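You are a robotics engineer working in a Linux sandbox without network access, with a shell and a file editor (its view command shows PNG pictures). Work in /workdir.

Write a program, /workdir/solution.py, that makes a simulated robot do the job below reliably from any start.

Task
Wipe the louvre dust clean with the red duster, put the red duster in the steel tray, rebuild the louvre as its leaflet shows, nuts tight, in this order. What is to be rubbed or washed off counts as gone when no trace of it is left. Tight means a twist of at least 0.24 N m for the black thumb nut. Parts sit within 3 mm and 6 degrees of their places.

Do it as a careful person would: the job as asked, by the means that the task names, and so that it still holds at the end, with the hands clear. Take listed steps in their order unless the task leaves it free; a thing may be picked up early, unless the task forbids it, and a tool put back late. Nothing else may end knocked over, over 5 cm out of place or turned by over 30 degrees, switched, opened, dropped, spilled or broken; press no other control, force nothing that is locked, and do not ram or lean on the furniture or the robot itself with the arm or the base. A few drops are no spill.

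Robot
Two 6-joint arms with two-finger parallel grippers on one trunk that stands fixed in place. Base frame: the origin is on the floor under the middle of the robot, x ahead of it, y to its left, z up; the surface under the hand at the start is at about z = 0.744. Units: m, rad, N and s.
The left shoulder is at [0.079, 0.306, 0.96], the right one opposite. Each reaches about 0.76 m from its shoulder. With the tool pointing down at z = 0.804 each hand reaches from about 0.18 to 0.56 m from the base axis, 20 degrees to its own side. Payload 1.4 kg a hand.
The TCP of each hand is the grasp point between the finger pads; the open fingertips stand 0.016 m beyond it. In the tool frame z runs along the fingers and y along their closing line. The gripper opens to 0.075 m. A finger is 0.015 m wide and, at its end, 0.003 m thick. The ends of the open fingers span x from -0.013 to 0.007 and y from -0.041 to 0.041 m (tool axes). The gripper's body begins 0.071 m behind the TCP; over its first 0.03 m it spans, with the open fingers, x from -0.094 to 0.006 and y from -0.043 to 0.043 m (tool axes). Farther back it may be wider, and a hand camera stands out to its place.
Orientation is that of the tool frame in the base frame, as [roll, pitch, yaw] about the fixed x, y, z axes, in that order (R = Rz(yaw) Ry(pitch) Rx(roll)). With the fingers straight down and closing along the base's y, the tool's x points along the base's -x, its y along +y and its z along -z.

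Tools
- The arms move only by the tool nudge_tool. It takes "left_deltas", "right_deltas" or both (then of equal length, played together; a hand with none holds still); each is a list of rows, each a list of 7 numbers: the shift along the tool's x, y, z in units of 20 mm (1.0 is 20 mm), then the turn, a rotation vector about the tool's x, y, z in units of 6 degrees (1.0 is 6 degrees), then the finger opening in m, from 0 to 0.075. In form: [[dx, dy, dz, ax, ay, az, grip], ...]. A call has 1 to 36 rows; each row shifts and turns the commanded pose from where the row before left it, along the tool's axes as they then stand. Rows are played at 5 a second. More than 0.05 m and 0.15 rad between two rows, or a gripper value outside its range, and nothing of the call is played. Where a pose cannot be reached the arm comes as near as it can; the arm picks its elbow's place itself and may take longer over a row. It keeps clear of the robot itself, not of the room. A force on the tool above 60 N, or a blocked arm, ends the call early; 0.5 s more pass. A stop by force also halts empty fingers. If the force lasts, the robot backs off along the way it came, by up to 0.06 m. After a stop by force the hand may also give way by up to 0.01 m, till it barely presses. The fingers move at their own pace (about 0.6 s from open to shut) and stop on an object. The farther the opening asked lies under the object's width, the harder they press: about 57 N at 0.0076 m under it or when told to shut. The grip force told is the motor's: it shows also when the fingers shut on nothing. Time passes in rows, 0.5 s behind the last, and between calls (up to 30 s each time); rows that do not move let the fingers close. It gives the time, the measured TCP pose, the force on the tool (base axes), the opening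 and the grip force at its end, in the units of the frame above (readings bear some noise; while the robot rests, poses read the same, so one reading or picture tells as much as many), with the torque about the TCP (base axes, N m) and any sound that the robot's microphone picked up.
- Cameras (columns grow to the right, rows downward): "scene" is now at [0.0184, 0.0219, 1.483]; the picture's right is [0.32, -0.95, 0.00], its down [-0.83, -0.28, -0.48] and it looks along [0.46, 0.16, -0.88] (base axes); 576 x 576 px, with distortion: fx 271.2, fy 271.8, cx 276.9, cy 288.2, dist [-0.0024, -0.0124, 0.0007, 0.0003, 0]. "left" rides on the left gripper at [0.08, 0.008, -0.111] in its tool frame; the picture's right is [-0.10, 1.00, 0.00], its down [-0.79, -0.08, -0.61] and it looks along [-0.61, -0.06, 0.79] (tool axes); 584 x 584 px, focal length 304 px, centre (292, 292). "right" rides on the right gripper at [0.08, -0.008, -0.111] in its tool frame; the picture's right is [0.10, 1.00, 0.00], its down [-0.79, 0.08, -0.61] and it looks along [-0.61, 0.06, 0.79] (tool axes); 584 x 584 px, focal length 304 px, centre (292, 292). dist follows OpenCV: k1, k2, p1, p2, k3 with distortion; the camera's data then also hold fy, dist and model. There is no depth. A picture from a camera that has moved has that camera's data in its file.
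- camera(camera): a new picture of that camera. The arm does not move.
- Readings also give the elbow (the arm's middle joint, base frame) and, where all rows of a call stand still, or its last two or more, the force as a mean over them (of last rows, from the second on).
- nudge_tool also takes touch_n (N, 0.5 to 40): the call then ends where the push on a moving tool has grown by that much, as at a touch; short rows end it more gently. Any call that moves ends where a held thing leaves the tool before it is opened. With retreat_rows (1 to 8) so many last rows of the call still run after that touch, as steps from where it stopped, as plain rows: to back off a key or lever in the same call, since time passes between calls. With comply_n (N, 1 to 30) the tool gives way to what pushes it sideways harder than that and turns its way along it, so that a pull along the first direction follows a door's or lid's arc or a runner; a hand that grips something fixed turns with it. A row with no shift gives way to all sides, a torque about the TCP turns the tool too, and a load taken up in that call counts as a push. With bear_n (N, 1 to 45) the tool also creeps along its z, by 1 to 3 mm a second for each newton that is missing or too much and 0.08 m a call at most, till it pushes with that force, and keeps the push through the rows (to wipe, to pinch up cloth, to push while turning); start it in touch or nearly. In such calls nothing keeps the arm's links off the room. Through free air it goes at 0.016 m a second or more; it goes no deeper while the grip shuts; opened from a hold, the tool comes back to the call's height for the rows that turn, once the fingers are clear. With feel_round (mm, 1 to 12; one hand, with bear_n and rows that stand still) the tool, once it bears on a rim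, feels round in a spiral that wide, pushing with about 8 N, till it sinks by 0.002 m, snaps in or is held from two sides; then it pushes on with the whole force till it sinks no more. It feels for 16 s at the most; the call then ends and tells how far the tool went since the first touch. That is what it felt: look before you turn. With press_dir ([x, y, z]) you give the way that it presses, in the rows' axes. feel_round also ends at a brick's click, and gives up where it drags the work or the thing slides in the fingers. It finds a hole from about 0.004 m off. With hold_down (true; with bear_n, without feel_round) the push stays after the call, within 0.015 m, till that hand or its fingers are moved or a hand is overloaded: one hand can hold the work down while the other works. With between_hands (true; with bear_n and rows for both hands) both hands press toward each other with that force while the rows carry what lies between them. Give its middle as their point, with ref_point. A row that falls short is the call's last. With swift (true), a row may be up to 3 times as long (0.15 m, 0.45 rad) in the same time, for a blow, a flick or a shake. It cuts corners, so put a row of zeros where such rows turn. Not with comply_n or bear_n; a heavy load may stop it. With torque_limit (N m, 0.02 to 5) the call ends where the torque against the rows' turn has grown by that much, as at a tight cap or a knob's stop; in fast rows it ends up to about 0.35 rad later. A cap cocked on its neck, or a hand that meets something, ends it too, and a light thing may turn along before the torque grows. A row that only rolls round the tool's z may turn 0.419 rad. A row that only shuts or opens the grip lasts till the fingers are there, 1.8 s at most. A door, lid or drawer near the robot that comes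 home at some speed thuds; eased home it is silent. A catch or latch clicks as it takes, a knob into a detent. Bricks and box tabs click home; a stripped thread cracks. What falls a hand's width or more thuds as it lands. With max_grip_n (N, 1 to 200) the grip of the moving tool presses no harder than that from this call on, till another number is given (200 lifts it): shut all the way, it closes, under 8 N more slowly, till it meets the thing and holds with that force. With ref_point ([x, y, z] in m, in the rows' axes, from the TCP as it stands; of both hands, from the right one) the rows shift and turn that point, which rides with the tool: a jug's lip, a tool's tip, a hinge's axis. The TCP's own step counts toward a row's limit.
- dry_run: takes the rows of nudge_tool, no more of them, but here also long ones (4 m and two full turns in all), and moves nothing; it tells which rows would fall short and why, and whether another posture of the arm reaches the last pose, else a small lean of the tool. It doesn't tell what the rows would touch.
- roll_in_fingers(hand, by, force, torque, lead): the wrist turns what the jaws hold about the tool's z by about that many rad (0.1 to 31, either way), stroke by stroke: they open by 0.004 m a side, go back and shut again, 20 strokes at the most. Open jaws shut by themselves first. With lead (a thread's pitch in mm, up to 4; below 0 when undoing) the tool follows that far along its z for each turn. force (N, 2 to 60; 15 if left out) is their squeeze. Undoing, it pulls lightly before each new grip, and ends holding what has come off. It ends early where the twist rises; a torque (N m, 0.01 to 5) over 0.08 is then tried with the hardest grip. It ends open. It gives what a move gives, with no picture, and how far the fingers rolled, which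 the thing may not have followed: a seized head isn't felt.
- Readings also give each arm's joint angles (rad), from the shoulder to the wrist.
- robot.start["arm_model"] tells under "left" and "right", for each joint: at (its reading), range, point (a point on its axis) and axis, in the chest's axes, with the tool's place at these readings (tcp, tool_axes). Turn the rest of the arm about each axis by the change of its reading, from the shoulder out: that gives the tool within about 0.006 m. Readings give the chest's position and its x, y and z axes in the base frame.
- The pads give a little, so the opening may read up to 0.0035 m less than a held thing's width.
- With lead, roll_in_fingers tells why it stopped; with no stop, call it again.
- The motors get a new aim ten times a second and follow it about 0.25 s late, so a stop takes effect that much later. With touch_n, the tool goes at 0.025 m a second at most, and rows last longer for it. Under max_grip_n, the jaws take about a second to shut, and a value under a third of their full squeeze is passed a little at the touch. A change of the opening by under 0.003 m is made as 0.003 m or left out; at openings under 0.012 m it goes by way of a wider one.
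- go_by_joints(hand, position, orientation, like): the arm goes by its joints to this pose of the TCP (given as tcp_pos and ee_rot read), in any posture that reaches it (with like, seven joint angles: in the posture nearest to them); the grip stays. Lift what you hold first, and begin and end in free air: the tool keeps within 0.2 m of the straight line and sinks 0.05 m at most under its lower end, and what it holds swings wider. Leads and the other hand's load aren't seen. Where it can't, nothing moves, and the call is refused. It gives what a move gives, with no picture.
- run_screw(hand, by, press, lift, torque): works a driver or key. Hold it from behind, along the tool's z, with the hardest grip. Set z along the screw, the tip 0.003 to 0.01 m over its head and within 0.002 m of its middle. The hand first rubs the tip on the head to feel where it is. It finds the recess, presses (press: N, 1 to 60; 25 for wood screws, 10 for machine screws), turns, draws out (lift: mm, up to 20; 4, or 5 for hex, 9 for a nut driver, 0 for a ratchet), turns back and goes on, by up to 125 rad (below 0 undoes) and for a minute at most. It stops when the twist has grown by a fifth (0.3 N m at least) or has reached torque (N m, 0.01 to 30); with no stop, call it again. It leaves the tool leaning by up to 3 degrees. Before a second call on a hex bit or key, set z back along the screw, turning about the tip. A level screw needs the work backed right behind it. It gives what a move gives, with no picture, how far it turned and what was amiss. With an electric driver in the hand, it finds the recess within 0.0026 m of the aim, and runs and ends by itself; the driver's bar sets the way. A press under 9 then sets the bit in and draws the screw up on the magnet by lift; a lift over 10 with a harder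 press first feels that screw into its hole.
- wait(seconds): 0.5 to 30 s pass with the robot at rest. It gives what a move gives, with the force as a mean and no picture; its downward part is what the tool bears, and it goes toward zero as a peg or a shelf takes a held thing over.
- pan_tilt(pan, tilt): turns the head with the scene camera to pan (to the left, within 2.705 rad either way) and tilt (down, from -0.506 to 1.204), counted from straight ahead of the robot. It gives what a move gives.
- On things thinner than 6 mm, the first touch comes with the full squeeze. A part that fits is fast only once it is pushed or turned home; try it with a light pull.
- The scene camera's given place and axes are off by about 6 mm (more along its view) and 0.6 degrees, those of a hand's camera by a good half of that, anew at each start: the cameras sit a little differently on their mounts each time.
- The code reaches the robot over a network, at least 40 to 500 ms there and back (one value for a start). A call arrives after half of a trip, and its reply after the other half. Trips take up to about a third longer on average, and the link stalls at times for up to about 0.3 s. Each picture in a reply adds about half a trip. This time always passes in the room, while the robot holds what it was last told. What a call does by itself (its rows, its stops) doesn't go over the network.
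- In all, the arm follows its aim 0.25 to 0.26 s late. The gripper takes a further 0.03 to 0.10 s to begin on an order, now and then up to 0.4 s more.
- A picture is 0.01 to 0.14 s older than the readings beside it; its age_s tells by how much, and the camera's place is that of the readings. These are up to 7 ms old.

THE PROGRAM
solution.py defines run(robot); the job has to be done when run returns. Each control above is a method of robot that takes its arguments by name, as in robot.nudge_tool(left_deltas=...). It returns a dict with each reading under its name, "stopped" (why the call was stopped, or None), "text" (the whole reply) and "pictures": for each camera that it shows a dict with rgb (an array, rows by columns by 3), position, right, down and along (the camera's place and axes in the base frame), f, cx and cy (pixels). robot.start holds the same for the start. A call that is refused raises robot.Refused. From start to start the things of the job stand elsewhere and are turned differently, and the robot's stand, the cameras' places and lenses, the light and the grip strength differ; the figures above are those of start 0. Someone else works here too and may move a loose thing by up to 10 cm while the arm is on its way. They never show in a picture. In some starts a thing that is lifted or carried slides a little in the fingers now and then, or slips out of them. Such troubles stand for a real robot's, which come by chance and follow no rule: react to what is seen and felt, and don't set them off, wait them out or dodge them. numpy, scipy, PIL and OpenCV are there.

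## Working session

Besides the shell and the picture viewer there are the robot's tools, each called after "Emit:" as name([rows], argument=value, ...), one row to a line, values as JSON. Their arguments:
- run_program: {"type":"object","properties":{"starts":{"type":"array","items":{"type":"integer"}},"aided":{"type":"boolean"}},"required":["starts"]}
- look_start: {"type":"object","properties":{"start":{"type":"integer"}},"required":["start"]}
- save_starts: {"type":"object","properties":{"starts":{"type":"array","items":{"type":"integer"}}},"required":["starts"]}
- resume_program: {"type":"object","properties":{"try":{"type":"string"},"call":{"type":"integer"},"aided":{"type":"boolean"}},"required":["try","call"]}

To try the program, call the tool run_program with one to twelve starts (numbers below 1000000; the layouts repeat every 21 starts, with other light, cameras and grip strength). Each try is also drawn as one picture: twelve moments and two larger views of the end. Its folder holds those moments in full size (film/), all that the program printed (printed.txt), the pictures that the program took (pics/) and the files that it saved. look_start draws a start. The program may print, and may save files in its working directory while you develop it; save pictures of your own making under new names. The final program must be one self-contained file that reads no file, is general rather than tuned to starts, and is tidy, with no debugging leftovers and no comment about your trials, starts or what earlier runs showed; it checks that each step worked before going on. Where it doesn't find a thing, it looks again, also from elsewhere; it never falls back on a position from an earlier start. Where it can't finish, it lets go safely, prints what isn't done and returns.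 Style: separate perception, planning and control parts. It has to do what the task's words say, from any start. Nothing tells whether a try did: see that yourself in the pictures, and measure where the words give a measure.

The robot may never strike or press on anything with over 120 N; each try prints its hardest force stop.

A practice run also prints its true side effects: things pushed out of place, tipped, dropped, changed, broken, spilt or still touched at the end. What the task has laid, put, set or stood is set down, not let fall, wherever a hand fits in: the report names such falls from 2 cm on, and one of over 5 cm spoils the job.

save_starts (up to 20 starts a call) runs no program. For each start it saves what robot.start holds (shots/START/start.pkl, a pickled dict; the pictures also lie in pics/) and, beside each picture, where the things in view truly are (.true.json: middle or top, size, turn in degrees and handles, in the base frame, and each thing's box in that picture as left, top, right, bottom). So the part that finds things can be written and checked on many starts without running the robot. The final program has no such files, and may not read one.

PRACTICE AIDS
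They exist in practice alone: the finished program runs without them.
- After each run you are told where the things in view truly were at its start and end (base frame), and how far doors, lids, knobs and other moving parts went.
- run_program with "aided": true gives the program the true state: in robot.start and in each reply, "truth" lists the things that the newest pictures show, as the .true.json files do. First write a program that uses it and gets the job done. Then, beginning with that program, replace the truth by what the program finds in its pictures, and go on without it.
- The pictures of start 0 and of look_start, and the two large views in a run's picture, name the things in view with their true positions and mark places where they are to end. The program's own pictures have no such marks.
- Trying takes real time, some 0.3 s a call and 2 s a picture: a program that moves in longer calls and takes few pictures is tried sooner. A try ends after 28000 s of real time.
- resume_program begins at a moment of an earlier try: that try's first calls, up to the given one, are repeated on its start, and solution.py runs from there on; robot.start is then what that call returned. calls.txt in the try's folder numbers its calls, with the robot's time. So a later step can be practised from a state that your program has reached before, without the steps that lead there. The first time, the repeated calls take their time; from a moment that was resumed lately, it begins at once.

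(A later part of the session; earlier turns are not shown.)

```bash
cd /workdir; ps aux | grep python | head; ls -la /tmp/*.pkl; cat dev/job.py dev/log.py | head -150; cat dev/dv.py
```

```text
agent     9090  0.0  0.0   4320  2700 ?        S    13:09   0:00 grep python
-rw-r--r-- 1 agent agent 112211 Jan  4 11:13 /tmp/R.pkl
-rw-r--r-- 1 agent agent  69924 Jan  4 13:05 /tmp/new.pkl
-rw-r--r-- 1 agent agent  69073 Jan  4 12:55 /tmp/old.pkl
-rw-r--r-- 1 agent agent 131960 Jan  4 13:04 /tmp/old2.pkl
def before(cls,name,fn):
    f=getattr(cls,name)
    def g(self,*a,**k): fn(self,*a,**k);return f(self,*a,**k)
    setattr(cls,name,g)
_LF=[None]
wrap_method(Fit,'__init__',lambda f,r,*a,**k:_LF.__setitem__(0,f))
FT=lambda:f'fit {_LF[0].matched}/{_LF[0].seen}/{_LF[0].total} {(_LF[0].motion*SC).round(1)}'
Trouble.__init__=lambda s,*a:LOG('TROUBLE',*a)
before(Job,'do',lambda j,*a:checkpoint(j,j.robot,j.steps[0][0] if j.steps and a[0]!='finish' else 'finish'))
wrap_method(Workplace,'take_stock',lambda c,r,p,parts,*a:LOG('stock',' '.join(f'{t.part.name.split()[-1]}({t.place[0,3]*1000:.0f},{t.place[1,3]*1000:.0f})' for t in r),[len(c.room.all_of(P)) for P in Job.STOCK]))
before(Fitter,'pick',lambda s,g:LOG('grasp',g.arm.name,round(g.cost,2),TL(g.tool),'->',TL(g.goal@g.hold)))
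wrap_method(Arm,'set_fingers',lambda a,r,*x:LOG('fingers',a.opening,a.squeeze))
_KD=[]
wrap_method(Arm,'press',lambda a,r,T,**k:(LOG(' press',(a.miss(T)*SC).round(1)[3:],a.force[2]),_KD.append((a.name,a.q,a.aimed_joints,a.force,a.moment))))
before(Arm,'comb',lambda a,T,p,r:LOG('comb',r*1000))
wrap_method(Arm,'poise',lambda a,r,T,*x:LOG(' poise',(a.miss(T)*SC).round(1)[2:]))
wrap_method(Fitter,'carry',lambda s,r,h:LOG('held',FT(),TRUE(s.workplace,s.grasp.thing.part.name,place_of(_LF[0].place)),'mine',P6(s.grasp.arm.tool@s.in_hand@pose([0,0,-s.grasp.thing.part.size[2]/2]))))
wrap_method(Fitter,'swing_onto_far_stud',lambda s,r,*a:LOG('swung',r,FT()))
wrap_method(Fitter,'work_in',lambda s,r,T,p,e:LOG('in',r,s.grasp.thing.part.name[-3:],((apply(s.grasp.arm.tool,[p])-apply(T,[p]))[0]@s.grasp.goal[:3,:3]*1000).round(1)))
wrap_method(Fitter,'is_caught',lambda s,r,*a:LOG('caught',r))
_H={}
def _slid(a,r,rep):
    j=_H.get('job');f=j and getattr(j,'fitter',None)
    if not(f and f.grasp and f.grasp.arm is a and f.in_hand is not None): return
    P=f.grasp.thing.part;c=apply(a.tool@f.in_hand,[[0,0,-P.size[2]/2]])[0]
    if _H.get('g') is not f.grasp: _H.update(g=f.grasp,p=None,lost=False)
    if not f.holding and a.opening<P.size[1] and not _H['lost']: LOG('  LOST',P.name,a.opening,(c*1000).round());_H['lost']=True
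    ts=sorted([(apply(j.workplace.base,[t['centre']])[0],t) for t in rep.get('truth',[]) if P.name in t['name'] and 'centre' in t],key=lambda x:norm(x[0]-c))[:1]
    if ts and norm(ts[0][0]-c)<0.06 and f.holding:
        p=apply(inv(a.tool),[ts[0][0]-_OFF(j.workplace)])[0];p=apply(inv(f.grasp.hold@pose()) if 0 else f.grasp.hold,[p])[0]
        if _H['p'] is None: _H['p']=p
        elif norm(p-_H['p'])>0.0035: LOG('  SLID',P.name.split()[-1],((p-_H['p'])*1000).round(),'tilt',ts[0][1].get('tilt'),'h',round(c[2]*1000));_H['p']=p
def _OFF(c):
    TRUE(c,'',0*UP) if not hasattr(c,'Fi') else 0
    return -apply(c.Fi@inv(c.base),[[0,0,0]])[0] if hasattr(c,'Fi') else 0
wrap_method(Arm,'take',_slid)
wrap_method(Fitter,'sits_right',lambda s,r,a,T,P,g,*x:LOG('sits',r,TRUE(s.workplace,P.name,place_of(g))))
wrap_method(Arm,'settle',lambda a,r,T,*x:'VERB' in globals() and LOG('  settle q',((a.q-a.calibration.joints(T))*1000).round(),'aim',((a.aimed_joints-a.calibration.joints(T))*1000).round(),'lag',(a.lag*1000).round()))
before(Arm,'drag',lambda a,T,w:LOG('drag',a.name,TL(T),w*1000))
def _far(j):
    j.workplace.find({NUT:1});n=max(j.room.all_of(NUT),key=lambda n:min(norm(place_of(n.place)-place_of(a.calibration.root)) for a in j.workplace.arms));j.fitter.take([n],[pose([*STUDS[0],0.019])]);j.fitter.put_aside()
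Job.far=_far
_TW=[]
wrap_method(NutDriver,'stroke',lambda s,r,*a:_TW.append('S' if s.arm.stopped else round(float(s.arm.moment[2])*100)))
wrap_method(NutDriver,'tighten',lambda s,r:_TW.append('T%d'%round(s.arm.moment[2]*100)))
def _rd(s,r): LOG('driven',r,s.arm.name,round((s.turning.first-s.turning.last)/DEG),TL(s.turning.tools(0.))[-20:],*_TW);_TW.clear()
wrap_method(NutDriver,'run_down',_rd)
before(Wiper,'take',lambda s,p:LOG('pinch',p.arm.name,round(p.cost,2),TL(p.tool),P6(p.cloth.place)))
wrap_method(Wiper,'wipe',lambda s,r,d:LOG('wiped',TL(s.arm.tool)))
wrap_method(Wiper,'dust_left',lambda s,r:LOG('dust left',r))
wrap_method(Cloth,'lies_in',lambda s,r,t:LOG('in tray',r,(lambda l:((np.abs(l)<TRAY.size[:2]/2+0.008).all(1).mean().round(2),l.mean(0)*1000))(apply(inv(t.place),s.points)[:,:2])))
def _wrapf(name,after):
    f=globals()[name]
    def g(*a,**k):
        r=f(*a,**k);after(r,*a,**k);return r
    globals()[name]=g
_wrapf('dust_in',lambda r,p:LOG('dust',r[0].mean().round(2),r[1].sum()))
_wrapf('seated_place',lambda r,p,P,g,*a:LOG('  seen',r is not None and (untwist(inv(g)@r)*SC)[[1,5]].round(1)))
_wrapf('route',lambda r,*a:r[1]<0.003 and LOG('ROUTE GAP',round(r[1]*1000,1)))
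def run(robot):
    robot=Spy(robot)
    try:
        job=restore(robot) or Job(robot)
        if 'STEPS' in globals(): job.steps=STEPS(job.steps)
        _H['job']=job
        job.run()
        while 'GOON' in globals() and len(job.steps)>1 and job.workplace: LOG('SKIPPED',job.steps.pop(0)[0]);job.run()
        LOG('END t',robot.t,'real',round(_time.time()-_T0),'left',len(job.steps))
    except Exception: LOG(_tb.format_exc());print(_tb.format_exc()[-200:])
    dump(robot,kd=_KD)
import pickle as _pk,time as _time,os as _os,traceback as _tb
np.set_printoptions(precision=2,suppress=True,linewidth=200)
SC=np.array([57.3]*3+[1000]*3)
_LOG=open('log.txt','w');_N=[0];_PICS=[];_T0=_time.time();_CELL=[None]
def LOG(*a): print(f'[{_N[0]}]',*a,file=_LOG,flush=True)
def P6(T): return np.r_[place_of(T)*1000,yaw_of(T)/DEG].round(1)
def TL(T):
    R=T[:3,:3];yaw=np.arctan2(-R[0,1],R[1,1]);return f'{(place_of(T)*1000).round(1)} yaw {yaw/DEG:.1f} tilt {np.arcsin(np.clip(-R[2,0],-1,1))/DEG:.1f} roll {np.arcsin(R[2,1])/DEG:.1f}'
class Spy:
    def __init__(s,robot): s.r=robot;s.start=robot.start;s.Refused=robot.Refused;s.truth={};s.t=0;s.last=robot.start;s.note(robot.start)
    def note(s,r):
        s.t=r.get('t',s.t)
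        for t in r.get('truth',[]): s.truth[(t['name'],tuple(np.round(t.get('centre') or t['top'],2)))]=t
    def watch(s,r):
        c=_CELL[0];old=s.__dict__.setdefault('seen',[])
        for t in r.get('truth',[]):
            if not c or t['name'] in('red duster','louvre dust'): continue
            p=apply(c.base,[t.get('centre') or t['top']])[0];same=[o for o in old if o[0]==t['name'] and norm(o[1]-p)<0.013]
            o=min(same,key=lambda o:norm(o[1]-p)) if same else None
            if o is None: old.append([t['name'],p])
            elif norm(o[1]-p)>0.002:
                if p[2]<-0.008 and o[1][2]<-0.008 and not(abs(p[0])<.03 and abs(p[1])<.14 and 'vane' in t['name']): LOG('  MOVED',t['name'].split()[-1],(o[1]*1000).round()[:2],'by',((p-o[1])*1000).round(),t.get('tilt'))
                o[1]=p
    def __getattr__(s,n):
        f=getattr(s.r,n)
        def g(**k):
            try: r=f(**k)
            except Exception as e: LOG('REFUSED',n,e);raise
            _N[0]+=1;s.note(r);s.watch(r);s.last=r
            if r.get('stopped'): LOG('STOPPED',n,r['stopped'],{a:b for a,b in k.items() if 'deltas' not in a})
            for line in r['text'].split('\n'):
                key=line.split(':')[0]
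                if not(key in r and key not in('sound',) or line.startswith(('t:','truth')) or not line.strip()) and n!='camera': LOG('TEXT',line[:300])
            return r
        return g
def wrap_method(cls,name,after):
    f=getattr(cls,name)
    def g(self,*a,**k):
        r=f(self,*a,**k);after(self,r,*a,**k);return r
    setattr(cls,name,g)
def _keep(cell,p,*a,**k):
    name=a[0].name if a and isinstance(a[0],Arm) else 'scene';arm=a[0] if name!='scene' else None
    _PICS.append(dict(n=_N[0],cam=name,camera=p.camera,blind=np.packbits(p.blind>0),shape=p.blind.shape,white=np.median((arm.whites if arm else cell.scene_whites) or [np.ones(3)],0),tool=arm.tool if arm else None,opening=arm.opening if arm else None,things=[(t.part.name,t.place,t.fitted) for t in cell.room.things],fits=[]));p.rec=_PICS[-1];_CELL[0]=cell
    if arm: LOG('pic',name,TL(arm.tool),'frame',getattr(p,'frame',None),'rest',arm.calibration.rest*SC)
wrap_method(Workplace,'picture',_keep);wrap_method(Workplace,'scene_picture',_keep)
def _fit(f,r,picture,shape,*a,**k):
    if shape is FRAME: picture.frame=(f.matched,f.seen)
    elif hasattr(picture,'rec') and hasattr(shape,'name'): picture.rec['fits'].append((shape.name,f.place,f.matched,f.seen))
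wrap_method(Fit,'__init__',_fit)
def dump(robot,**extra):
    c=_CELL[0];_pk.dump(dict(pics=_PICS,truth=list(robot.truth.values()),base=c and c.base,table=c and c.room.table,leaflet=c and [(b.middle,b.half) for b in c.room.leaflet],**extra),open('data.pkl','wb'))
class _Pk(_pk.Pickler):
    def persistent_id(s,o):
        if isinstance(o,Spy): return 'ROBOT'
        if isinstance(o,Grip): return 'GRIPS[%s]'%s.persistent_id(o.part)
        if isinstance(o,(type,Part,Shape)):
            for k,v in globals().items():
                if v is o and (not isinstance(o,type) or o.__module__==Box.__module__): return k
def checkpoint(obj,robot,name=''):
    with open(f'state{_N[0]}.pkl','wb') as f: _Pk(f,2).dump((obj,robot.truth))
    LOG('=== CHECKPOINT',name,'t',robot.t,'real',round(_time.time()-_T0))
def restore(robot):
    if 'RESUME' not in globals(): return None
    class U(_pk.Unpickler):
        def persistent_load(s,k): return robot if k=='ROBOT' else eval(k)
    obj,robot.truth=U(open(f'/workdir/runs/{RESUME[0]}/state{RESUME[1]}.pkl','rb')).load();_N[0]=RESUME[1];return obj
def TRUE(c,name,near):
    r=c.robot
    if not hasattr(c,'Fi'):
        d=[t for t in r.truth.values() if t['name']=='louvre dust']
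        if not d: return ''
        c.Fi=pose([-0.0015,0.001,0])@inv(flat_pose(*d[0]['centre'],-yaw_of(c.base))@pose([-0.135,0,0]))
    ts=sorted([(apply(c.Fi,[t['centre']])[0],t) for t in r.last.get('truth',[]) if name in t['name'] and 'centre' in t],key=lambda x:norm(x[0]-near))[:1]
    return ['true']+[((p*1000).round(1).tolist(),t.get('tilt')) for p,t in ts]
print=lambda *a,_p=print,**k:_p(*a,**k) if k else LOG("PRINT",str(a[0])[:90])
exec(open('/workdir/dev/compat.py').read())
import subprocess,sys,pickle,glob,json,time
subprocess.run([sys.executable,'/workdir/dev/build.py','lib'])
from lib import *
from snaps import sheet,load
np.set_printoptions(precision=2,suppress=True,linewidth=200)
def shot(i):
    s=pickle.load(open(f'/workdir/shots/{i}/start.pkl','rb'));T={}
    for f in glob.glob(f'/workdir/shots/{i}/pics/*.true.json'):
        d=json.load(open(f))
        for t in (d if isinstance(d,list) else d.get('things',d)): T[(t['name'],tuple(t.get('centre') or t['top']))]=t
    s['truth']=list(T.values());return s
def true_frame(truth):
    d=[t for t in truth if t['name']=='louvre dust']
    if not d: return None
    d=d[0];return flat_pose(*d['centre'],wrap((d['yaw']+90)*DEG,np.pi))@pose([-0.135,0,-0.0005])
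def dots(img,pic,points,col=(255,0,0),sc=1,r=12):
    for u,v in pic.project(points):
        if abs(u)<2000 and abs(v)<2000: cv2.circle(img,(int(((u+.5)*sc-.5)*16),int(((v+.5)*sc-.5)*16)),r,col,-1,cv2.LINE_AA,4)
    return img
def canvas(pic,sc=1,blind=False):
    o=np.clip(pic.raw,0,255)
    if blind: o=o+(pic.blind[...,None]>0)*np.array([0,0,60])
    return cv2.resize(np.clip(o,0,255).astype(np.uint8),None,fx=sc,fy=sc,interpolation=cv2.INTER_CUBIC)
def show_fit(img,f,col=(255,0,0),sc=1):
    P=apply(f.pivot,f.points);return dots(img,f.picture,P[f.picture.shows(P)],col,sc)
from PIL import Image
def rawpic(run,n):
    d=json.load(open(f'/workdir/runs/{run}/pics/{n}.json'));d['rgb']=np.array(Image.open(f'/workdir/runs/{run}/pics/{n}.png').convert('RGB'));return d
rd=lambda r,h:pose(r[h+'_tcp_pos'],Rotation.from_euler('xyz',r[h+'_ee_rot']).as_matrix())
def wires(img,pic,lines,col=(255,0,0),sc=1):
    for L in lines: cv2.polylines(img,[(((pic.project(np.array(L))+.5)*sc-.5)*16).astype(np.int32)],False,col,1,cv2.LINE_AA,4)
    return img
def boxlines(b):
    c=b.corners();return [c[[i,j]] for i in range(8) for j in range(i+1,8) if bin(i^j).count('1')==1]
def rundir(run): return glob.glob(f'/workdir/runs/{run}')[0].split('/')[-1]
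def data(run):
    d=pickle.load(open(f'/workdir/runs/{rundir(run)}/data.pkl','rb'))
    fs=[f.split('/')[-1][:-4] for f in glob.glob(f'/workdir/runs/{rundir(run)}/pics/*.png')];fs=sorted((f for f in fs if int(f.split('_')[0])),key=lambda f:int(f.split('_')[0]))
    live=[r for r in d['pics'] if r['n']]
    fs=fs[-len(live):]
    for r,f in zip(live,fs): r['file']=f
    d['pics']=[r for r in live if 'file' in r];return d
def getpic(run,rec):
    p=Picture(rawpic(rundir(run),rec['file']));p.camera=rec['camera'];p.blind=np.unpackbits(rec['blind'])[:np.prod(rec['shape'])].reshape(rec['shape']);p.balance(rec['white']);return p
def label(o,t): cv2.putText(o,str(t),(4,18),0,0.6,(255,255,0),2);return o
def state(run,n):
    import lib
    class U(pickle.Unpickler):
        def persistent_load(s,k): return None if k=='ROBOT' else eval(k,vars(lib))
    return U(open(f'/workdir/runs/{rundir(run)}/state{n}.pkl','rb')).load()[0]
PARTS={p.name:p for p in (VANE,BAR,STRIP,NUT,TRAY,DUSTER)}
def room_at(d,r):
    room=Room(d['base']);room.table=d['table']
    for m,h in d['leaflet']: b=Box(m,2*h);b.middle=m;room.leaflet.append(b)
    for n,T,f in r['things']:
        t=Thing(PARTS[n],T);t.fitted=f;room.things.append(t)
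    return room
exec(open('/workdir/dev/compat.py').read())
```

```bash
cd /workdir; cat dev/t35.py; cat dev/ed.py; cat sm lg stp; ./lg 027_start97 0 9999 | grep -n -i "trouble\|CHECKPOINT" | cut -c1-150 | head -60 | tail -32
```

```text
"""t35 glob [jitter seed]: plan the whole job with each run's calibration"""
from dv import *
import multiprocessing as mp
NUTS=pickle.load(open('nuts.pkl','rb'))
def world(run,seed=0):
    ns=sorted(int(s.split('state')[1][:-4]) for s in glob.glob(f'/workdir/runs/{run}/state*'))
    j=state(run,ns[1]);last=state(run,ns[-1]);rng=np.random.default_rng([seed,int(run.split('start')[1])])
    for a,b in zip(j.workplace.arms,last.workplace.arms):
        a.calibration=b.calibration;a.calibration.rest*=0
        if seed: a.calibration.values[3:12]+=rng.normal(size=9)*np.r_[.006,.006,.006,0,.01,.01,.03,.03,.03]
    j.room.things=[t for t in j.room.things if t.part is not NUT]+[Thing(NUT,pose([*p,TABLE+.013])) for p in NUTS[int(run.split('start')[1])%21]]
    return j
def move(j,things,goals):
    o=''
    for _ in range(6):
        try: p,direct=j.fitter.plan(things,goals)
        except Trouble: return o+'FAIL',None
        t=p.thing;things=[t]
        if isinstance(p,Drag): t.place=shifted(t.place,.8*p.way);o+='d';continue
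        j.room.bare_stands+=[(t.part,b) for b in t.stand];t.stand=[];t.place=p.goal
        if direct: return o+('%.0f'%p.cost if p.cost>4.5 else ''),t
        o+='s'+('%.0f'%p.cost if p.cost>6 else '')+','
    return o+'LOOP',None
def one(run):
    j=world(run,int(sys.argv[2]) if len(sys.argv)>2 else 0);room=j.room;arms=j.workplace.arms;room.bare_stands=[];out=[]
    if not room.all_of(TRAY): return run+' notray'
    c=[min(leaning(room,a,P)[1] for a in arms) for P in(j.wiper.stroke_ends(),[place_of(room.all_of(TRAY)[0].place)])]
    if max(c)>4: out.append(f'lean{np.round(c)}')
    room.things.remove(room.all_of(DUSTER)[0]);arm=j.workplace.nearest_arm(np.zeros(3))
    for n in room.all_of(NUT):
        if (np.abs(place_of(n.place)[:2])<(.085,.135)).all():
            o,_=move(j,[n],[pose(s+.013*UP) for s in free_spots(room,[arm.calibration],.05) or free_spots(room,[arm.calibration],.03)]);o and out.append('o:'+o)
    for st in Job(None).steps[4:]:
        if st[1]=='gather_nuts':
            for n in [n for n in room.all_of(NUT) if is_out_of_reach(room,arms,n)]:
                S=rake_strokes(room,n,lambda nut:best_grasp(room,arms,[nut],[nut.place]).cost<2);g=S and best_grasp(room,arms,room.all_of(STRIP),[p for p,_ in S])
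                out.append(f'rake{len(S)}:{g and round(g.cost)  if g and np.isfinite(g.cost) else "-"}');n.place=shifted(n.place,S[0][1]*.8) if S else n.place
            continue
        part,goal=(NUT,st[2]) if st[1]=='screw_on' else st[2:];th=room.all_of(part)
        if part is VANE: th=sorted(th,key=lambda t:-t.place[1,3])[:1]
        o,t=move(j,th,[goal]) if th else ('',None)
        if t: room.things.remove(t)
        t=Thing(part,goal,True);room.things.append(t)
        if part is NUT: u=min(Turning(room,a,t).cost for a in arms);o+='T%.0f'%u if u>3.5 else ''
        w=st[0].split();o and out.append((w[-2][0]+w[-1][0])+':'+o)
    return '%d/%s '%(int(run.split('start')[1])%21,run.split('start')[1])+' '.join(out)
if __name__=='__main__':
    runs=sorted([f.split('/')[-1] for f in glob.glob('/workdir/keep/'+sys.argv[1])],key=lambda r:int(r.split('start')[1])%21)
    with mp.Pool(2) as pool:
        for l in pool.imap(one,runs): print(l,flush=True)
def sub(f,*pairs):
    import glob
    f=glob.glob('/workdir/src/%s*'%f)[0] if f[0].isdigit() else '/workdir/'+f
    s=open(f).read()
    for a,b in pairs:
        assert a in s,(f,a);s=s.replace(a,b)
    open(f,'w').write(s)
def cut(f,a,b,new):
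    import glob
    f=glob.glob('/workdir/src/%s*'%f)[0] if f[0].isdigit() else '/workdir/'+f
    s=open(f).read();i=s.index(a);j=s.index(b,i+1) if b else len(s);open(f,'w').write(s[:i]+new+s[j:])
#!/usr/bin/env python
"""sm run-prefix: one line per start with calls per step and anything odd"""
import sys,glob,re
for d in sorted(glob.glob('/workdir/runs/%s*'%sys.argv[1])):
    out=[];last=None
    for l in open(d+'/log.txt'):
        m=re.match(r'\[(\d+)\] (.*)',l)
        if not m: out.append('\n'+l.rstrip()[:150]);continue
        n,t=m.groups();t=re.sub(r' +',' ',t).replace('[ ','[').replace('. ',' ').replace('.]',']')
        if 'CHECKPOINT' in t:
            w=t.split(' t ')[0].split()[2:];out.append(f"{w[-1] if not w[-1].isdigit() else w[-2][0]+w[-1]}@{n}")
        elif re.search('TROUBLE|LOST|SKIPPED|REFUSED|ROUTE|END|Traceback|^drag',t) or 'MOVED' in t and max(abs(float(x)) for x in t.split('by [')[1].split(']')[0].split())>5:
            t=re.sub(r"the (\w+) arm stopped.*held thing left.*","LEFT TOOL",t.replace("TROUBLE ","!")).replace("the ","").replace("does not go into its seat","nogo").replace("is not seen down in its seat","unseen").replace("no hand can get at","nohand").replace("thumb ","").replace("trim ","").replace("fitting ","").replace("and tightening ","")[:28]
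            if t!=last: out.append(f'<{n} {t.strip()}>')
            last=t
    print(d.split('/')[-1],' '.join(out),'\n')
#!/usr/bin/env python
"""lg run from to [pic]: compact log"""
import sys,glob,re
d=sorted(glob.glob('/workdir/runs/%s*'%sys.argv[1]),key=len)[0];a,b=int(sys.argv[2]),int(sys.argv[3]);o=''
for l in open(d+'/log.txt'):
    m=re.match(r'\[(\d+)\] (.*)',l)
    if m and a<=int(m[1])<=b and (len(sys.argv)>4 or not m[2].startswith('pic')):
        t=re.sub(r' +',' ',m[2]).replace('[ ','[').replace(' ]',']').replace('. ',' ').replace('.]',']').replace('=== CHECKPOINT ','== ').replace('.0,',',').replace(',','').replace('-0 ','0 ').replace('np.float64','')
        o+=(' |'+t.replace(' press ','') if t.startswith(' press') else f'\n{m[1]} {t}'[:230])
print(o)
#!/usr/bin/env python
"""stp run pattern: compact log of the steps whose name matches"""
import re,sys,glob,subprocess
for d in sorted(glob.glob('/workdir/runs/%s*'%sys.argv[1])):
    cs=[(int(m[1]),m[2]) for l in open(d+'/log.txt') if (m:=re.match(r'\[(\d+)\] === CHECKPOINT (.*) t ',l))]+[(9999,'')]
    for (a,n),(b,_) in zip(cs,cs[1:]):
        if re.search(sys.argv[2],n):
            o=subprocess.run(['/workdir/st',d.split('/')[-1],str(a+1),str(b)],capture_output=True,text=True).stdout
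            o=re.sub(r'poise \[[^]]*\] ','',o);o=re.sub(r' mine \[[^]]*\]','',o) if len(sys.argv)<4 else o
            o=re.sub(r'\[\S+ \S+ \S+\] yaw \S+ tilt (\S+) roll (\S+) +(\|[^f]*)fingers \S+ \S+ \n',r't\1 r\2',o)
            print(re.sub(r'== \d+_start','',o).replace('\n',' ').replace('True','+').replace('False','NO').replace('  ',' '))
18:48 TROUBLE the duster does not lie inside the tray
114:336 TROUBLE the fingers did not get the tie bar
128:374 TROUBLE a nut cannot be drawn within reach
129:374 TROUBLE a nut cannot be drawn within reach
130:374 TROUBLE a nut cannot be drawn within reach
131:374 TROUBLE a nut cannot be drawn within reach
139:383 TROUBLE the left arm stopped: stopped in row 6 (left hand): the held thing left the tool; the commanded pose is now the measured one
209:638 TROUBLE no hand can get at the thumb nut
211:640 TROUBLE no hand can get at the thumb nut
213:641 TROUBLE no hand can get at the thumb nut
215:642 TROUBLE no hand can get at the thumb nut
217:643 TROUBLE no hand can get at the thumb nut
219:644 TROUBLE no hand can get at the thumb nut
221:645 TROUBLE no hand can get at the thumb nut
```

```bash
cd /workdir; sleep 420; ls -la /tmp/*.pkl; cd dev; python t33.py old2 new2 8 | head -40
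```

```text
-rw-r--r-- 1 agent agent 112211 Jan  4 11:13 /tmp/R.pkl
-rw-r--r-- 1 agent agent  69924 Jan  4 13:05 /tmp/new.pkl
-rw-r--r-- 1 agent agent 120743 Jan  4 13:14 /tmp/new2.pkl
-rw-r--r-- 1 agent agent  69073 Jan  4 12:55 /tmp/old.pkl
-rw-r--r-- 1 agent agent 131960 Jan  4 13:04 /tmp/old2.pkl
{('trip', 'scene'): 71, ('vane', 'scene'): 299, (' bar', 'scene'): 34, ('vane', 'hand'): 857, (' bar', 'hand'): 51}
(' bar', 'hand', '+', 'known') 5
(' bar', 'hand', '+', 'odd') 1 23_50:19(224,-93)
(' bar', 'hand', '-', 'known') 1 23_50:19(240,-30)
(' bar', 'scene', '+', 'known') 1
('trip', 'hand', '-', 'known') 125 22_14:17(51,441) 22_14:17(52,382) 22_14:368(50,381) 22_14:368(51,441) 22_14:411(50,440) 22_15:17(49,440) 22_15:17(48,380) 22_15:420(49,441)
('trip', 'hand', '-', 'odd') 19 22_30:363(77,449) 22_30:363(64,493) 22_30:366(76,451) 22_30:369(75,450) 22_30:372(73,450) 22_30:375(139,436) 22_30:375(182,475) 22_30:378(78,452)
('vane', 'hand', '+', 'known') 4
('vane', 'hand', '-', 'known') 4 22_24:240(-27,-304) 23_42:216(-77,-307) 23_57:81(-23,249) 27_48:111(-5,232)
('vane', 'hand', '-', 'odd') 3 23_61:221(-77,-307) 27_47:29(-5,-485) 27_47:42(-25,-492)
('vane', 'scene', '+', 'known') 1
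('vane', 'scene', '-', 'known') 3 22_26:5(-4,240) 23_42:5(-11,319) 23_44:5(13,205)
```

```bash
cd /workdir; grep -n '"blue"' src/* | cut -c1-170; sed -n 168,180p src/20_*; cat src/40_*
```

```text
src/20_shapes.py:168:STRIP = Part("trim strip", ["blue"], (326, 29, 6), holes=[(-148.5, 4), (148.5, 4)],
src/30_pictures.py:100:    "blue": lambda r, g, b: 32 * (np.sqrt(b + 1) - np.sqrt((r + g) / 2 + 1)),
src/30_pictures.py:142:    return {"table": table, "off table": -60 * soft(green, 0, 0.55), "red": red, "blue": blue, "steel": steel,
src/30_pictures.py:275:        rises = np.abs(sharpness(picture, places, edges, ["dark", "blue"])).max(0)
src/50_finding.py:129:    Search(STRIP, "blue", 0.3, level=-18, count=2, step=4, border=14, yaws=span(40, 2)),
src/50_finding.py:254:    coloured = part is not STRIP or any((picture.share_of("blue", apply(place, part.top())) or 0) > 0.2 for picture in pictures)
src/85_handling.py:28:    Seat(BAR, ["dark", "blue"], [(0, 8), (5, 8), (-5, 8)], clear=8, entry=8, shown_at=-14),
src/85_handling.py:29:    Seat(STRIP, ["blue", "dark"], [(0, 20), (20, 0), (-20, 0)], clear=20, entry=20, leads_with=-148.5, pitch=-4),
STRIP = Part("trim strip", ["blue"], (326, 29, 6), holes=[(-148.5, 4), (148.5, 4)],
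             stand=[(-100, -6, 16, 60), (100, -6, 16, 60), (0, -13, 200, 60)])
NUT = Nut("thumb nut", ["dark"], (23.2, 23.2, 13))
TRAY = Part("tray", [], (170, 140, 22))
DUSTER = Part("duster", [], (130, 130, 35))


class Hand:
    """The gripper in its tool axes. A finger's y counts from its inner face."""

    FINGER_EDGE = np.array([(-44.5, 1.8, -28.5), (-11.7, -0.1, 8.7), (-1.2, 0.3, 18), (6, 0.5, 15.1),
                            (5.75, 2.7, 15.9), (5.7, 7.55, -10.9), (5.7, 21.3, -43.5)]) * MM
    FINGER_BLOCKS = [np.array([(-12, 0, 9), (-1.2, 0, 18), (6, 0, 16), (6, 3, 16), (-1.2, 3, 18), (-12, 3, 9),


# ======================================================================================================
# Perception: where the hands truly are
# ======================================================================================================


class Calibration:
    """Turns one arm's readings into true poses, as learnt from its camera's views of the frame.

    The unknowns are the pose of the arm's root, the joints' offsets, their sag under the arm's weight
    and the camera's seat. What they leave unexplained in the latest view is applied near that view.
    """

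    USUAL = np.r_[np.zeros(12), np.array([0, 0.04, 0.03, 0.5, 1.4, 0]) * DEG, np.zeros(6)]
    DOUBT = np.r_[np.array([1.2, 1.2, 1.8]) * DEG, np.array([15, 15, 12]) * MM, np.array([0.01, 1, 1, 3, 3, 3]) * DEG,
                  np.array([0.01, 0.06, 0.08, 0.5, 0.8, 0.01]) * DEG, np.full(3, 0.1 * DEG), np.full(3, 0.3 * MM)]
    PLAY = spread(0.13, 0.5)
    NEARBY = 0.6

    def __init__(self, kinematics, base, mount):
        self.kinematics, self.mount = kinematics, mount
        self.root, self.from_root = base @ pose(kinematics.root), pose(-kinematics.root)
        self.values, self.covariance = self.USUAL.copy(), np.diag(self.DOUBT ** 2)
        self.views = []
        self.latest, self.rest = np.zeros(6), np.zeros(6)

    def bend(self, q, values):
        return values[..., 6:12] + values[..., 12:18] * self.kinematics.weight_torques(q)

    def base(self, values):
        return self.root @ twist(values[..., :6]) @ self.from_root

    def modelled(self, q, values):
        return self.base(values) @ self.kinematics.forward(q + self.bend(q, values)) @ self.seat(values)

    def seat(self, values):
        return self.mount @ twist(values[..., 18:])

    def leftover(self, q):
        """The unexplained part of the latest view as a motion in tool axes, fading with distance from it."""
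        seat = self.seat(self.values)
        share = np.exp(-(norm(q - self.latest) / self.NEARBY) ** 2)
        return seat @ twist(np.multiply.outer(share, self.rest)) @ inv(seat)

    def tool(self, q):
        return self.modelled(q, self.values) @ inv(self.seat(self.values)) @ self.leftover(q)

    def camera(self, q):
        return self.tool(q) @ self.seat(self.values)

    def rough_joints(self, tool):
        """The readings at which the tool has this pose, to about a millimetre."""
        q = self.kinematics.inverse(inv(self.base(self.values)) @ tool)
        return q - self.bend(q, self.values)

    def joints(self, tool):
        q = self.rough_joints(tool)
        for _ in range(2):
            q = self.kinematics.inverse(inv(self.base(self.values)) @ tool @ inv(self.leftover(q))) - self.bend(q, self.values)
        return q

    def slopes(self, q):
        """The camera's modelled poses, and their motions for a change in each unknown."""
        cameras = self.modelled(q[:, None], self.values + np.vstack([0 * self.DOUBT, np.diag(self.DOUBT * 1e-3)]))
        return cameras[:, 0], np.swapaxes(untwist(inv(cameras[:, :1]) @ cameras[:, 1:]), 1, 2) / (self.DOUBT * 1e-3)

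    def doubt(self, q):
        slopes = self.slopes(q[None])[1][0]
        return slopes @ self.covariance @ slopes.T + self.PLAY

    def learn(self, q, camera, information):
        information = np.linalg.solve(np.eye(6) + information @ self.PLAY, information)
        self.views = self.views[:10] + self.views[10:][-70:] + [(q, camera, information)]
        joints, cameras, informations = (np.array(column) for column in zip(*self.views))
        for _ in range(4 if len(self.views) < 6 else 2):
            modelled, slopes = self.slopes(joints)
            misses = untwist(inv(modelled) @ cameras)
            surprise = np.einsum("ni,nij,nj->n", misses, informations, misses)
            trust = 1 / (1 + surprise / max(20, 3 * np.median(surprise))) if len(self.views) > 5 else np.ones(len(joints))
            weighted = np.einsum("n,nia,nij->naj", trust, slopes, informations)
            self.covariance = np.linalg.inv(np.einsum("naj,njb->ab", weighted, slopes) + np.diag(self.DOUBT ** -2.0))
            pull = np.einsum("naj,nj->a", weighted, misses) - (self.values - self.USUAL) / self.DOUBT ** 2
            self.values = self.values + self.covariance @ pull
        self.latest, self.rest = q, untwist(inv(self.modelled(q, self.values)) @ camera)


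def camera_mount(picture, tool, opening):
    """The camera's true pose in tool axes, from the outline of the open fingers in its picture."""
    picture.camera = inv(tool) @ picture.told
    fit = Fit(picture, Hand.finger_shape(opening), pose(), spread(0.25, 3.2), picture.camera)
    return inv(fit.place) @ picture.camera if fit.share > 0.5 else picture.camera
```

```bash
cd /workdir; cat > /tmp/e.py <<'E'
from ed import *
sub('20',('Part("trim strip", ["blue"]','Part("trim strip", ["bluish"]'))
sub('30',('    "blue": lambda','    "bluish": lambda'),('["dark", "blue"]','["dark", "bluish"]'))
sub('85',('["dark", "blue"]','["dark", "bluish"]'),('["blue", "dark"]','["bluish", "dark"]'))
E
cd dev; python - < /tmp/e.py; (python t32.py new3 STRIP >/dev/null 2>&1 &) ; cd ..; for s in 84 48 76; do ./sm 027_start$s | tr ' ' '\n' | grep -E "^s[12]@|^n1@" | tr '\n' ' '; echo; done; ./lg 027_start84 0 9999 | sed -n '/fitting trim strip 1/,/nut 1/p' | cut -c1-200
```

```text
s1@336 s2@362 n1@577 
s1@387 s2@434 n1@475 
s1@408 s2@454 n1@489 
336 == fitting trim strip 1 t 505.1 real 645
339 stock strip(122424) strip(112483) [1 1 2 0 0 4]
339 grasp left 3.16 [47.1 410.4 -6.5] yaw 10.5 tilt 20.0 roll 0.0 -> [87.5 76.2 14.1] yaw -90.0 tilt 20.0 roll 0.0 |[-1.5 -1.4 -1.1] 1.3
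343 fingers 0.0282 56.6
345  SLID strip [3 0 2] tilt 1 h 54
348 held fit 95/109/220 [0 -0.2 0 -0.2 -0.2 0] ['true' ([86 1.9 29.0] 1)] mine [86.9 1.3 32.9 -90]
350  poise [-0.2 -0.7 -0.2 -1.6]
351  SLID strip [3 -1 2] tilt 3 h 21 |[-0.7 0.3 -1.8] 0.3
351 in True rip [-0.3 -0.6 8.4] |[0.4 0.5 3.7] 4.0
354 swung True fit 73/110/220 [-0.1 -1.8 0.3 0.7 0.9 1.2]
355  SLID strip [-1 3 -3] tilt 0 h 8
362  seen [-0.1 0]
362 sits True ['true' ([88.1 1.2 3.0] 0)]
362 == fitting trim strip 2 t 547.4 real 681
365 stock strip(111483) [1 1 1 0 0 4]
365 grasp left 3.65 [34.3 469.4 -6.5] yaw 10.4 tilt 30.0 roll 0.0 -> [-87.5 77.9 13.9] yaw -90.0 tilt 30.0 roll 0.0 |[-1.1 -0.6 -0] 0.9
369 fingers 0.0281 56.7
371  SLID strip [5 -1 3] tilt 1 h 56
374 held fit 164/183/220 [0 0.1 0 0.2 -0.1 -0.5] ['true' ([-87.2 -0.3 30.0] 0)] mine [-88.5 -1.6 31.3 -89.9]
390  poise [0 0.1 -2.8 -6.4] |[0.7 -1.4 -4] 0.6
391 in True rip [1 0.3 7.3]
392  SLID strip [2 0 7] tilt 4 h 8 |[1.2 -1.7 3.4] 10.1
398 swung False fit 151/182/220 [-0.1 -2.1 3 0.7 1 -0.1]
398 TROUBLE the trim strip does not go into its seat
399  SLID strip [-1 1 -3] tilt 1 h 52 |[3.9 -0.5 -3.3] -1.4
403 held fit 161/185/220 [0 -0.4 0.1 0.1 0.2 0.8] ['true' ([-89.1 -0.6 36.0] 2)] mine [-90.5 -0.9 36.5 -90.5]
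415  poise [0 -0.6 -0.1 -0.6] |[0.4 1.1 7.1] 5.4
416 comb 4.0 |[9 -5.1 11.2] 0.7
419 comb 7.0 |[9.1 -4.6 11.2] 1.1 |[8.5 -5.7 10.3] -1.3 |[10.7 -4.4 11.3] -0.4 |[9.4 -5 11.2] -0.4
426 caught False
426 in False rip [4.7 9.5 34.1]
426 TROUBLE the trim strip does not go into its seat |[8.3 -4.4 10.1] -2.4
431 held fit 150/186/220 [0 0.1 0 -0.1 0.1 0.1] ['true' ([41.3 -42.2 28.0] 0)] mine [40.1 -44.9 29.8 -89.9] |[-0.6 -0.5 -0.2] 0.2
449 grasp right 3.66 [39.5 -181.9 13.8] yaw 90.4 tilt 14.9 roll -5.0 -> [-88.4 -143.3 13.5] yaw 90.0 tilt 14.9 roll -5.0 |[-1 -2.2 -3] 0.1 |[0.1 -1.8 -2] -0.7
454 fingers 0.0286 56.8
459 held fit 15/46/220 [0 -0.1 0 0.4 -0.1 -0] ['true' ([-83.8 -2.9 33.0] 1)] mine [-84.3 -0.5 32.1 89.5]
460  SLID strip [0 4 2] tilt 4 h 51
467  poise [0 -1.3 -3.2 -3.3] |[0.4 -0.4 -1.3] 2.5
468 in True rip [-0.4 -0.5 8.7]
469  SLID strip [-1 -3 2] tilt 2 h 14 |[-0.4 1.7 7.5] 2.9
477 swung False fit 46/72/220 [0 -4.5 -0.1 0.1 0.8 0.4]
477 TROUBLE the trim strip does not go into its seat |[-0.1 -4 -2.9] -2.3
482 held fit 53/64/220 [0 -0.1 0 0.4 0 -0.1] ['true' ([-88.5 -5.6 32.0] 0)] mine [-89.2 -1.4 29.6 90.1]
490  poise [-0.1 -1.5 -3.2 -4.2] |[0.7 1.8 -0.6] 0.9
491 in True rip [1.9 -0.7 9.4] |[-0.6 2.8 5.7] 1.7
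500 swung False fit 38/66/220 [0 -3.9 -0.2 0 0.4 0.3]
500 TROUBLE the trim strip does not go into its seat |[-1.9 -3.3 -2] -1.8
505 held fit 56/65/220 [0 0 0 0.2 -0.1 -0.1] ['true' ([-40.8 -46.8 24.0] 1)] mine [-42.4 -43.4 21.8 89.8] |[-2.1 -1.6 -3] 0.6
512 grasp right 3.54 [-42.9 -173.1 13.1] yaw 90.2 tilt 10.4 roll -0.0 -> [-87.5 -128.4 14.5] yaw 90.0 tilt 10.0 roll 0.0 |[0.3 -0.6 -0.6] 1.1
516 fingers 0.0282 56.6
521 held fit 45/64/220 [0 -0.3 0 0.1 0 0.1] ['true' ([-85.5 -5.2 32.0] 1)] mine [-87.5 -1.5 32.5 90]
529  poise [0.1 -2 -2.6 -4.1] |[-1.8 -2.3 7.9] 7.5
530 comb 4.0 |[0.7 0.1 -2.7] -2.2
533 in True rip [2.2 0.7 7.3] |[-1 1.6 3.5] 1.4
536 swung True fit 43/71/220 [0 -1.1 0.1 0.3 0.1 0.7]
537  SLID strip [1 0 -5] tilt 0 h 9
544  seen False
544 sits False ['true' ([-87 -1.3 3.0] 0)]
544 TROUBLE the trim strip is not seen down in its seat
550  seen False
550 sits False ['true' ([-87 -1.3 3.0] 0)]
552 stock [1 1 0 0 0 4]
554 stock [1 1 0 0 0 4]
556 stock [1 1 0 0 0 4]
558 stock [1 1 0 0 0 4]
561 stock [1 1 0 0 0 4]
564 stock [1 1 0 0 0 4]
566 stock [1 1 0 0 0 4]
569 stock [1 1 0 0 0 4]
571 stock [1 1 0 0 0 4]
571 TROUBLE no trim strip is to be found
577  seen [-0.9 0.6]
577 sits True ['true' ([-87 -1.3 3.0] 0)]
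577 == fitting and tightening nut 1 t 926.8 real 975
```

```bash
cd /workdir; python - <<'E'
import glob,re
for d in sorted(glob.glob('keep/02[0237]*')):
    L=open(d+'/log.txt').read().split('\n');o=[]
    for i,l in enumerate(L):
        if ' swung ' in l:
            j=max(k for k in range(i) if ' in True rip' in L[k]);p=[x for x in L[j:i] if ' press ' in x][0];po=[x for x in L[:i] if ' poise ' in x][-1]
            n=lambda s:int(s[1:s.index(']')])
            f=lambda s:re.sub(r' +',' ',s).replace('[ ','[')
            o.append(f"{'+' if 'True' in l else 'NO'}{(n(l)-n(p))//2} z{po.split()[-1].strip(']') or po.split()[-2]} {f(p.split('press ')[1])}")
    print(d[5:].replace('start',''),' ; '.join(o))
E
```

```text
Traceback (most recent call last):
  File "<stdin>", line 6, in <module>
ValueError: max() iterable argument is empty
```

```bash
cd /workdir; cat > dev/t37.py <<'E'
import glob,re,sys
for d in sorted(glob.glob('/workdir/keep/'+sys.argv[1])):
    L=open(d+'/log.txt').read().split('\n');o=[]
    for i,l in enumerate(L):
        if ' swung ' in l:
            j=max(k for k in range(i) if re.search(' in True| caught True',L[k]));p=[x for x in L[j:i] if ' press ' in x][0];po=[x for x in L[:i] if ' poise ' in x][-1]
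            n=lambda s:int(s[1:s.index(']')])
            f=lambda s:' '.join('%.0f'%float(x) for x in re.findall(r'-?\d+\.?\d*',s))
            o.append(f"{'+' if 'True' in l else 'NO'}{(n(l)-n(p))//2} z{f(po).split()[-1]} [{f(p.split('press ')[1])}]")
    print(d.split('/')[-1].replace('start',''),'; '.join(o),end=' | ')
E
python dev/t37.py '02[237]*'
```

```text
022_14 +1 z-4 [-0 1 3 7]; +1 z-2 [-0 -1 3 6] | 022_15 +1 z-2 [0 -1 6 2]; +1 z-1 [1 -1 4 3] | 022_16 +1 z-2 [-1 1 10 7]; +1 z-1 [-0 -2 4 6] | 022_17 +1 z-3 [1 -1 4 4]; +1 z-3 [0 -1 3 3] | 022_18 +1 z-1 [0 -1 6 2]; +1 z-2 [-1 -1 4 3] | 022_24 +1 z-6 [-0 1 3 7]; +1 z-2 [0 -2 3 8] | 022_25 +2 z-6 [2 2 6 5]; +1 z-6 [-0 -1 3 2] | 022_26 +1 z-2 [-0 -0 5 3]; +1 z-1 [-0 -0 2 8] | 022_27 +1 z2 [0 -1 3 3]; +1 z-4 [-0 -1 3 2] | 022_28 +1 z-3 [1 -1 7 2]; +4 z-2 [0 0 4 2] | 022_30 +1 z-0 [0 -0 2 3] | 022_31 +1 z-1 [1 0 3 4]; +2 z-10 [2 -4 7 10] | 023_42 +1 z-4 [1 1 3 3]; +3 z-7 [0 1 3 0] | 023_43 +3 z-2 [0 -0 7 3]; +1 z-1 [1 -0 2 4] | 023_44 +1 z-6 [1 -1 4 2]; +2 z-2 [-1 1 3 8] | 023_45 +1 z-1 [0 -2 1 1]; +1 z-2 [-0 -2 2 4] | 023_50 +1 z-3 [0 -1 2 5]; +1 z-3 [-0 -3 2 4] | 023_51 +1 z-1 [-0 1 1 4]; +1 z-2 [1 2 6 10] | 023_52 +1 z1 [0 1 3 2]; +1 z-2 [-1 -0 2 2] | 023_53 +1 z-2 [-0 0 3 4]; +1 z-1 [0 0 1 6] | 023_56 +1 z-2 [-0 1 1 4]; +1 z-2 [1 1 2 3] | 023_57 +1 z-3 [-1 -1 2 1]; +1 z-2 [-0 -1 3 2] | 023_60 +1 z-4 [1 1 4 1]; NO4 z-1 [-1 -0 6 4]; +1 z-2 [-1 2 1 -1] | 023_61 +1 z-3 [-0 -0 6 4]; +1 z-2 [-0 -2 2 6] | 027_46  | 027_47  | 027_48 +1 z-6 [1 -1 9 3]; +1 z-5 [2 -1 3 1] | 027_49  | 027_54 +1 z-0 [0 -0 4 1]; +1 z-2 [1 -1 1 2] | 027_58  | 027_59 +1 z-2 [2 2 8 2]; NO4 z-4 [-3 2 18 10]; NO4 z-4 [-3 2 17 9]; NO4 z-5 [2 -2 4 2]; NO4 z-3 [6 -3 16 8]; +1 z-3 [2 2 3 2] | 027_76 +1 z-1 [1 -1 7 3]; +1 z-4 [1 -1 4 2] | 027_84 +1 z-2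 [0 0 4 4]; NO3 z-6 [1 -2 3 10]; NO4 z-3 [-0 2 8 3]; NO4 z-4 [-1 3 6 2]; +1 z-4 [-1 2 4 1] | 027_97 +1 z4 [0 -2 3 0]; +1 z-3 [-0 -2 18 9] | 
```

```bash
cd /workdir/dev; sleep 100; python t33.py old2 new3 8 | grep trip; cat > t38.py <<'E'
from dv import *
import re
R={}
for d in sorted(glob.glob('/workdir/keep/02[37]*')):
    run=d.split('/')[-1];D=data(run);held={int(l[1:l.index(']')]) for l in open(d+'/log.txt') if '] held ' in l}
    for r in D['pics']:
        if r['n'] in held and r['fits'] and r['fits'][-1][0]!='thumb nut':
            P=PARTS[r['fits'][-1][0]];T=max(r['fits'][1::2],key=lambda f:f[2])[1];p=getpic(run,r)
            s=np.sign((place_of(inv(T)@p.camera)-place_of(inv(T)@r['tool']))[0])
            a=by_ends(p,P,T,SEATS[P].tones,0.004)[1];b=by_ends(p,P,T@pose([-s*0.03,0,0]),SEATS[P].tones,0.02)[1]
            R.setdefault(P.name,[]).append((a,b,run[1:].replace('start','')+':%d'%r['n']))
for k,v in R.items():
    print(k,len(v),np.percentile([x[0] for x in v],[0,5,25,50]),np.percentile([x[1] for x in v],[50,75,95,100]),[(round(float(x[0]),2),x[2]) for x in sorted(v)[:6]])
E
python t38.py
```

```text
{('trip', 'scene'): 71, ('trip', 'hand'): 142}
('trip', 'hand', '-', 'odd') 2 22_30:375(139,436) 22_30:375(182,475)
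vane 180 [0.17 0.41 0.74 0.85] [0.14 0.17 0.25 0.32] [(0.17, '27_76:240'), (0.18, '27_76:288'), (0.2, '27_97:230'), (0.21, '27_49:127'), (0.22, '27_49:157'), (0.23, '27_97:312')]
tie bar 30 [0.   0.02 0.3  0.55] [0.1  0.22 0.36 0.38] [(0.0, '27_46:495'), (0.01, '27_46:440'), (0.03, '27_46:346'), (0.04, '27_46:394'), (0.06, '27_46:311'), (0.16, '27_46:479')]
trim strip 58 [0.   0.58 0.84 1.09] [0.47 0.65 0.77 0.85] [(0.0, '23_44:386'), (0.32, '27_76:376'), (0.51, '23_45:427'), (0.59, '23_60:436'), (0.63, '27_59:377'), (0.65, '27_84:459')]
```

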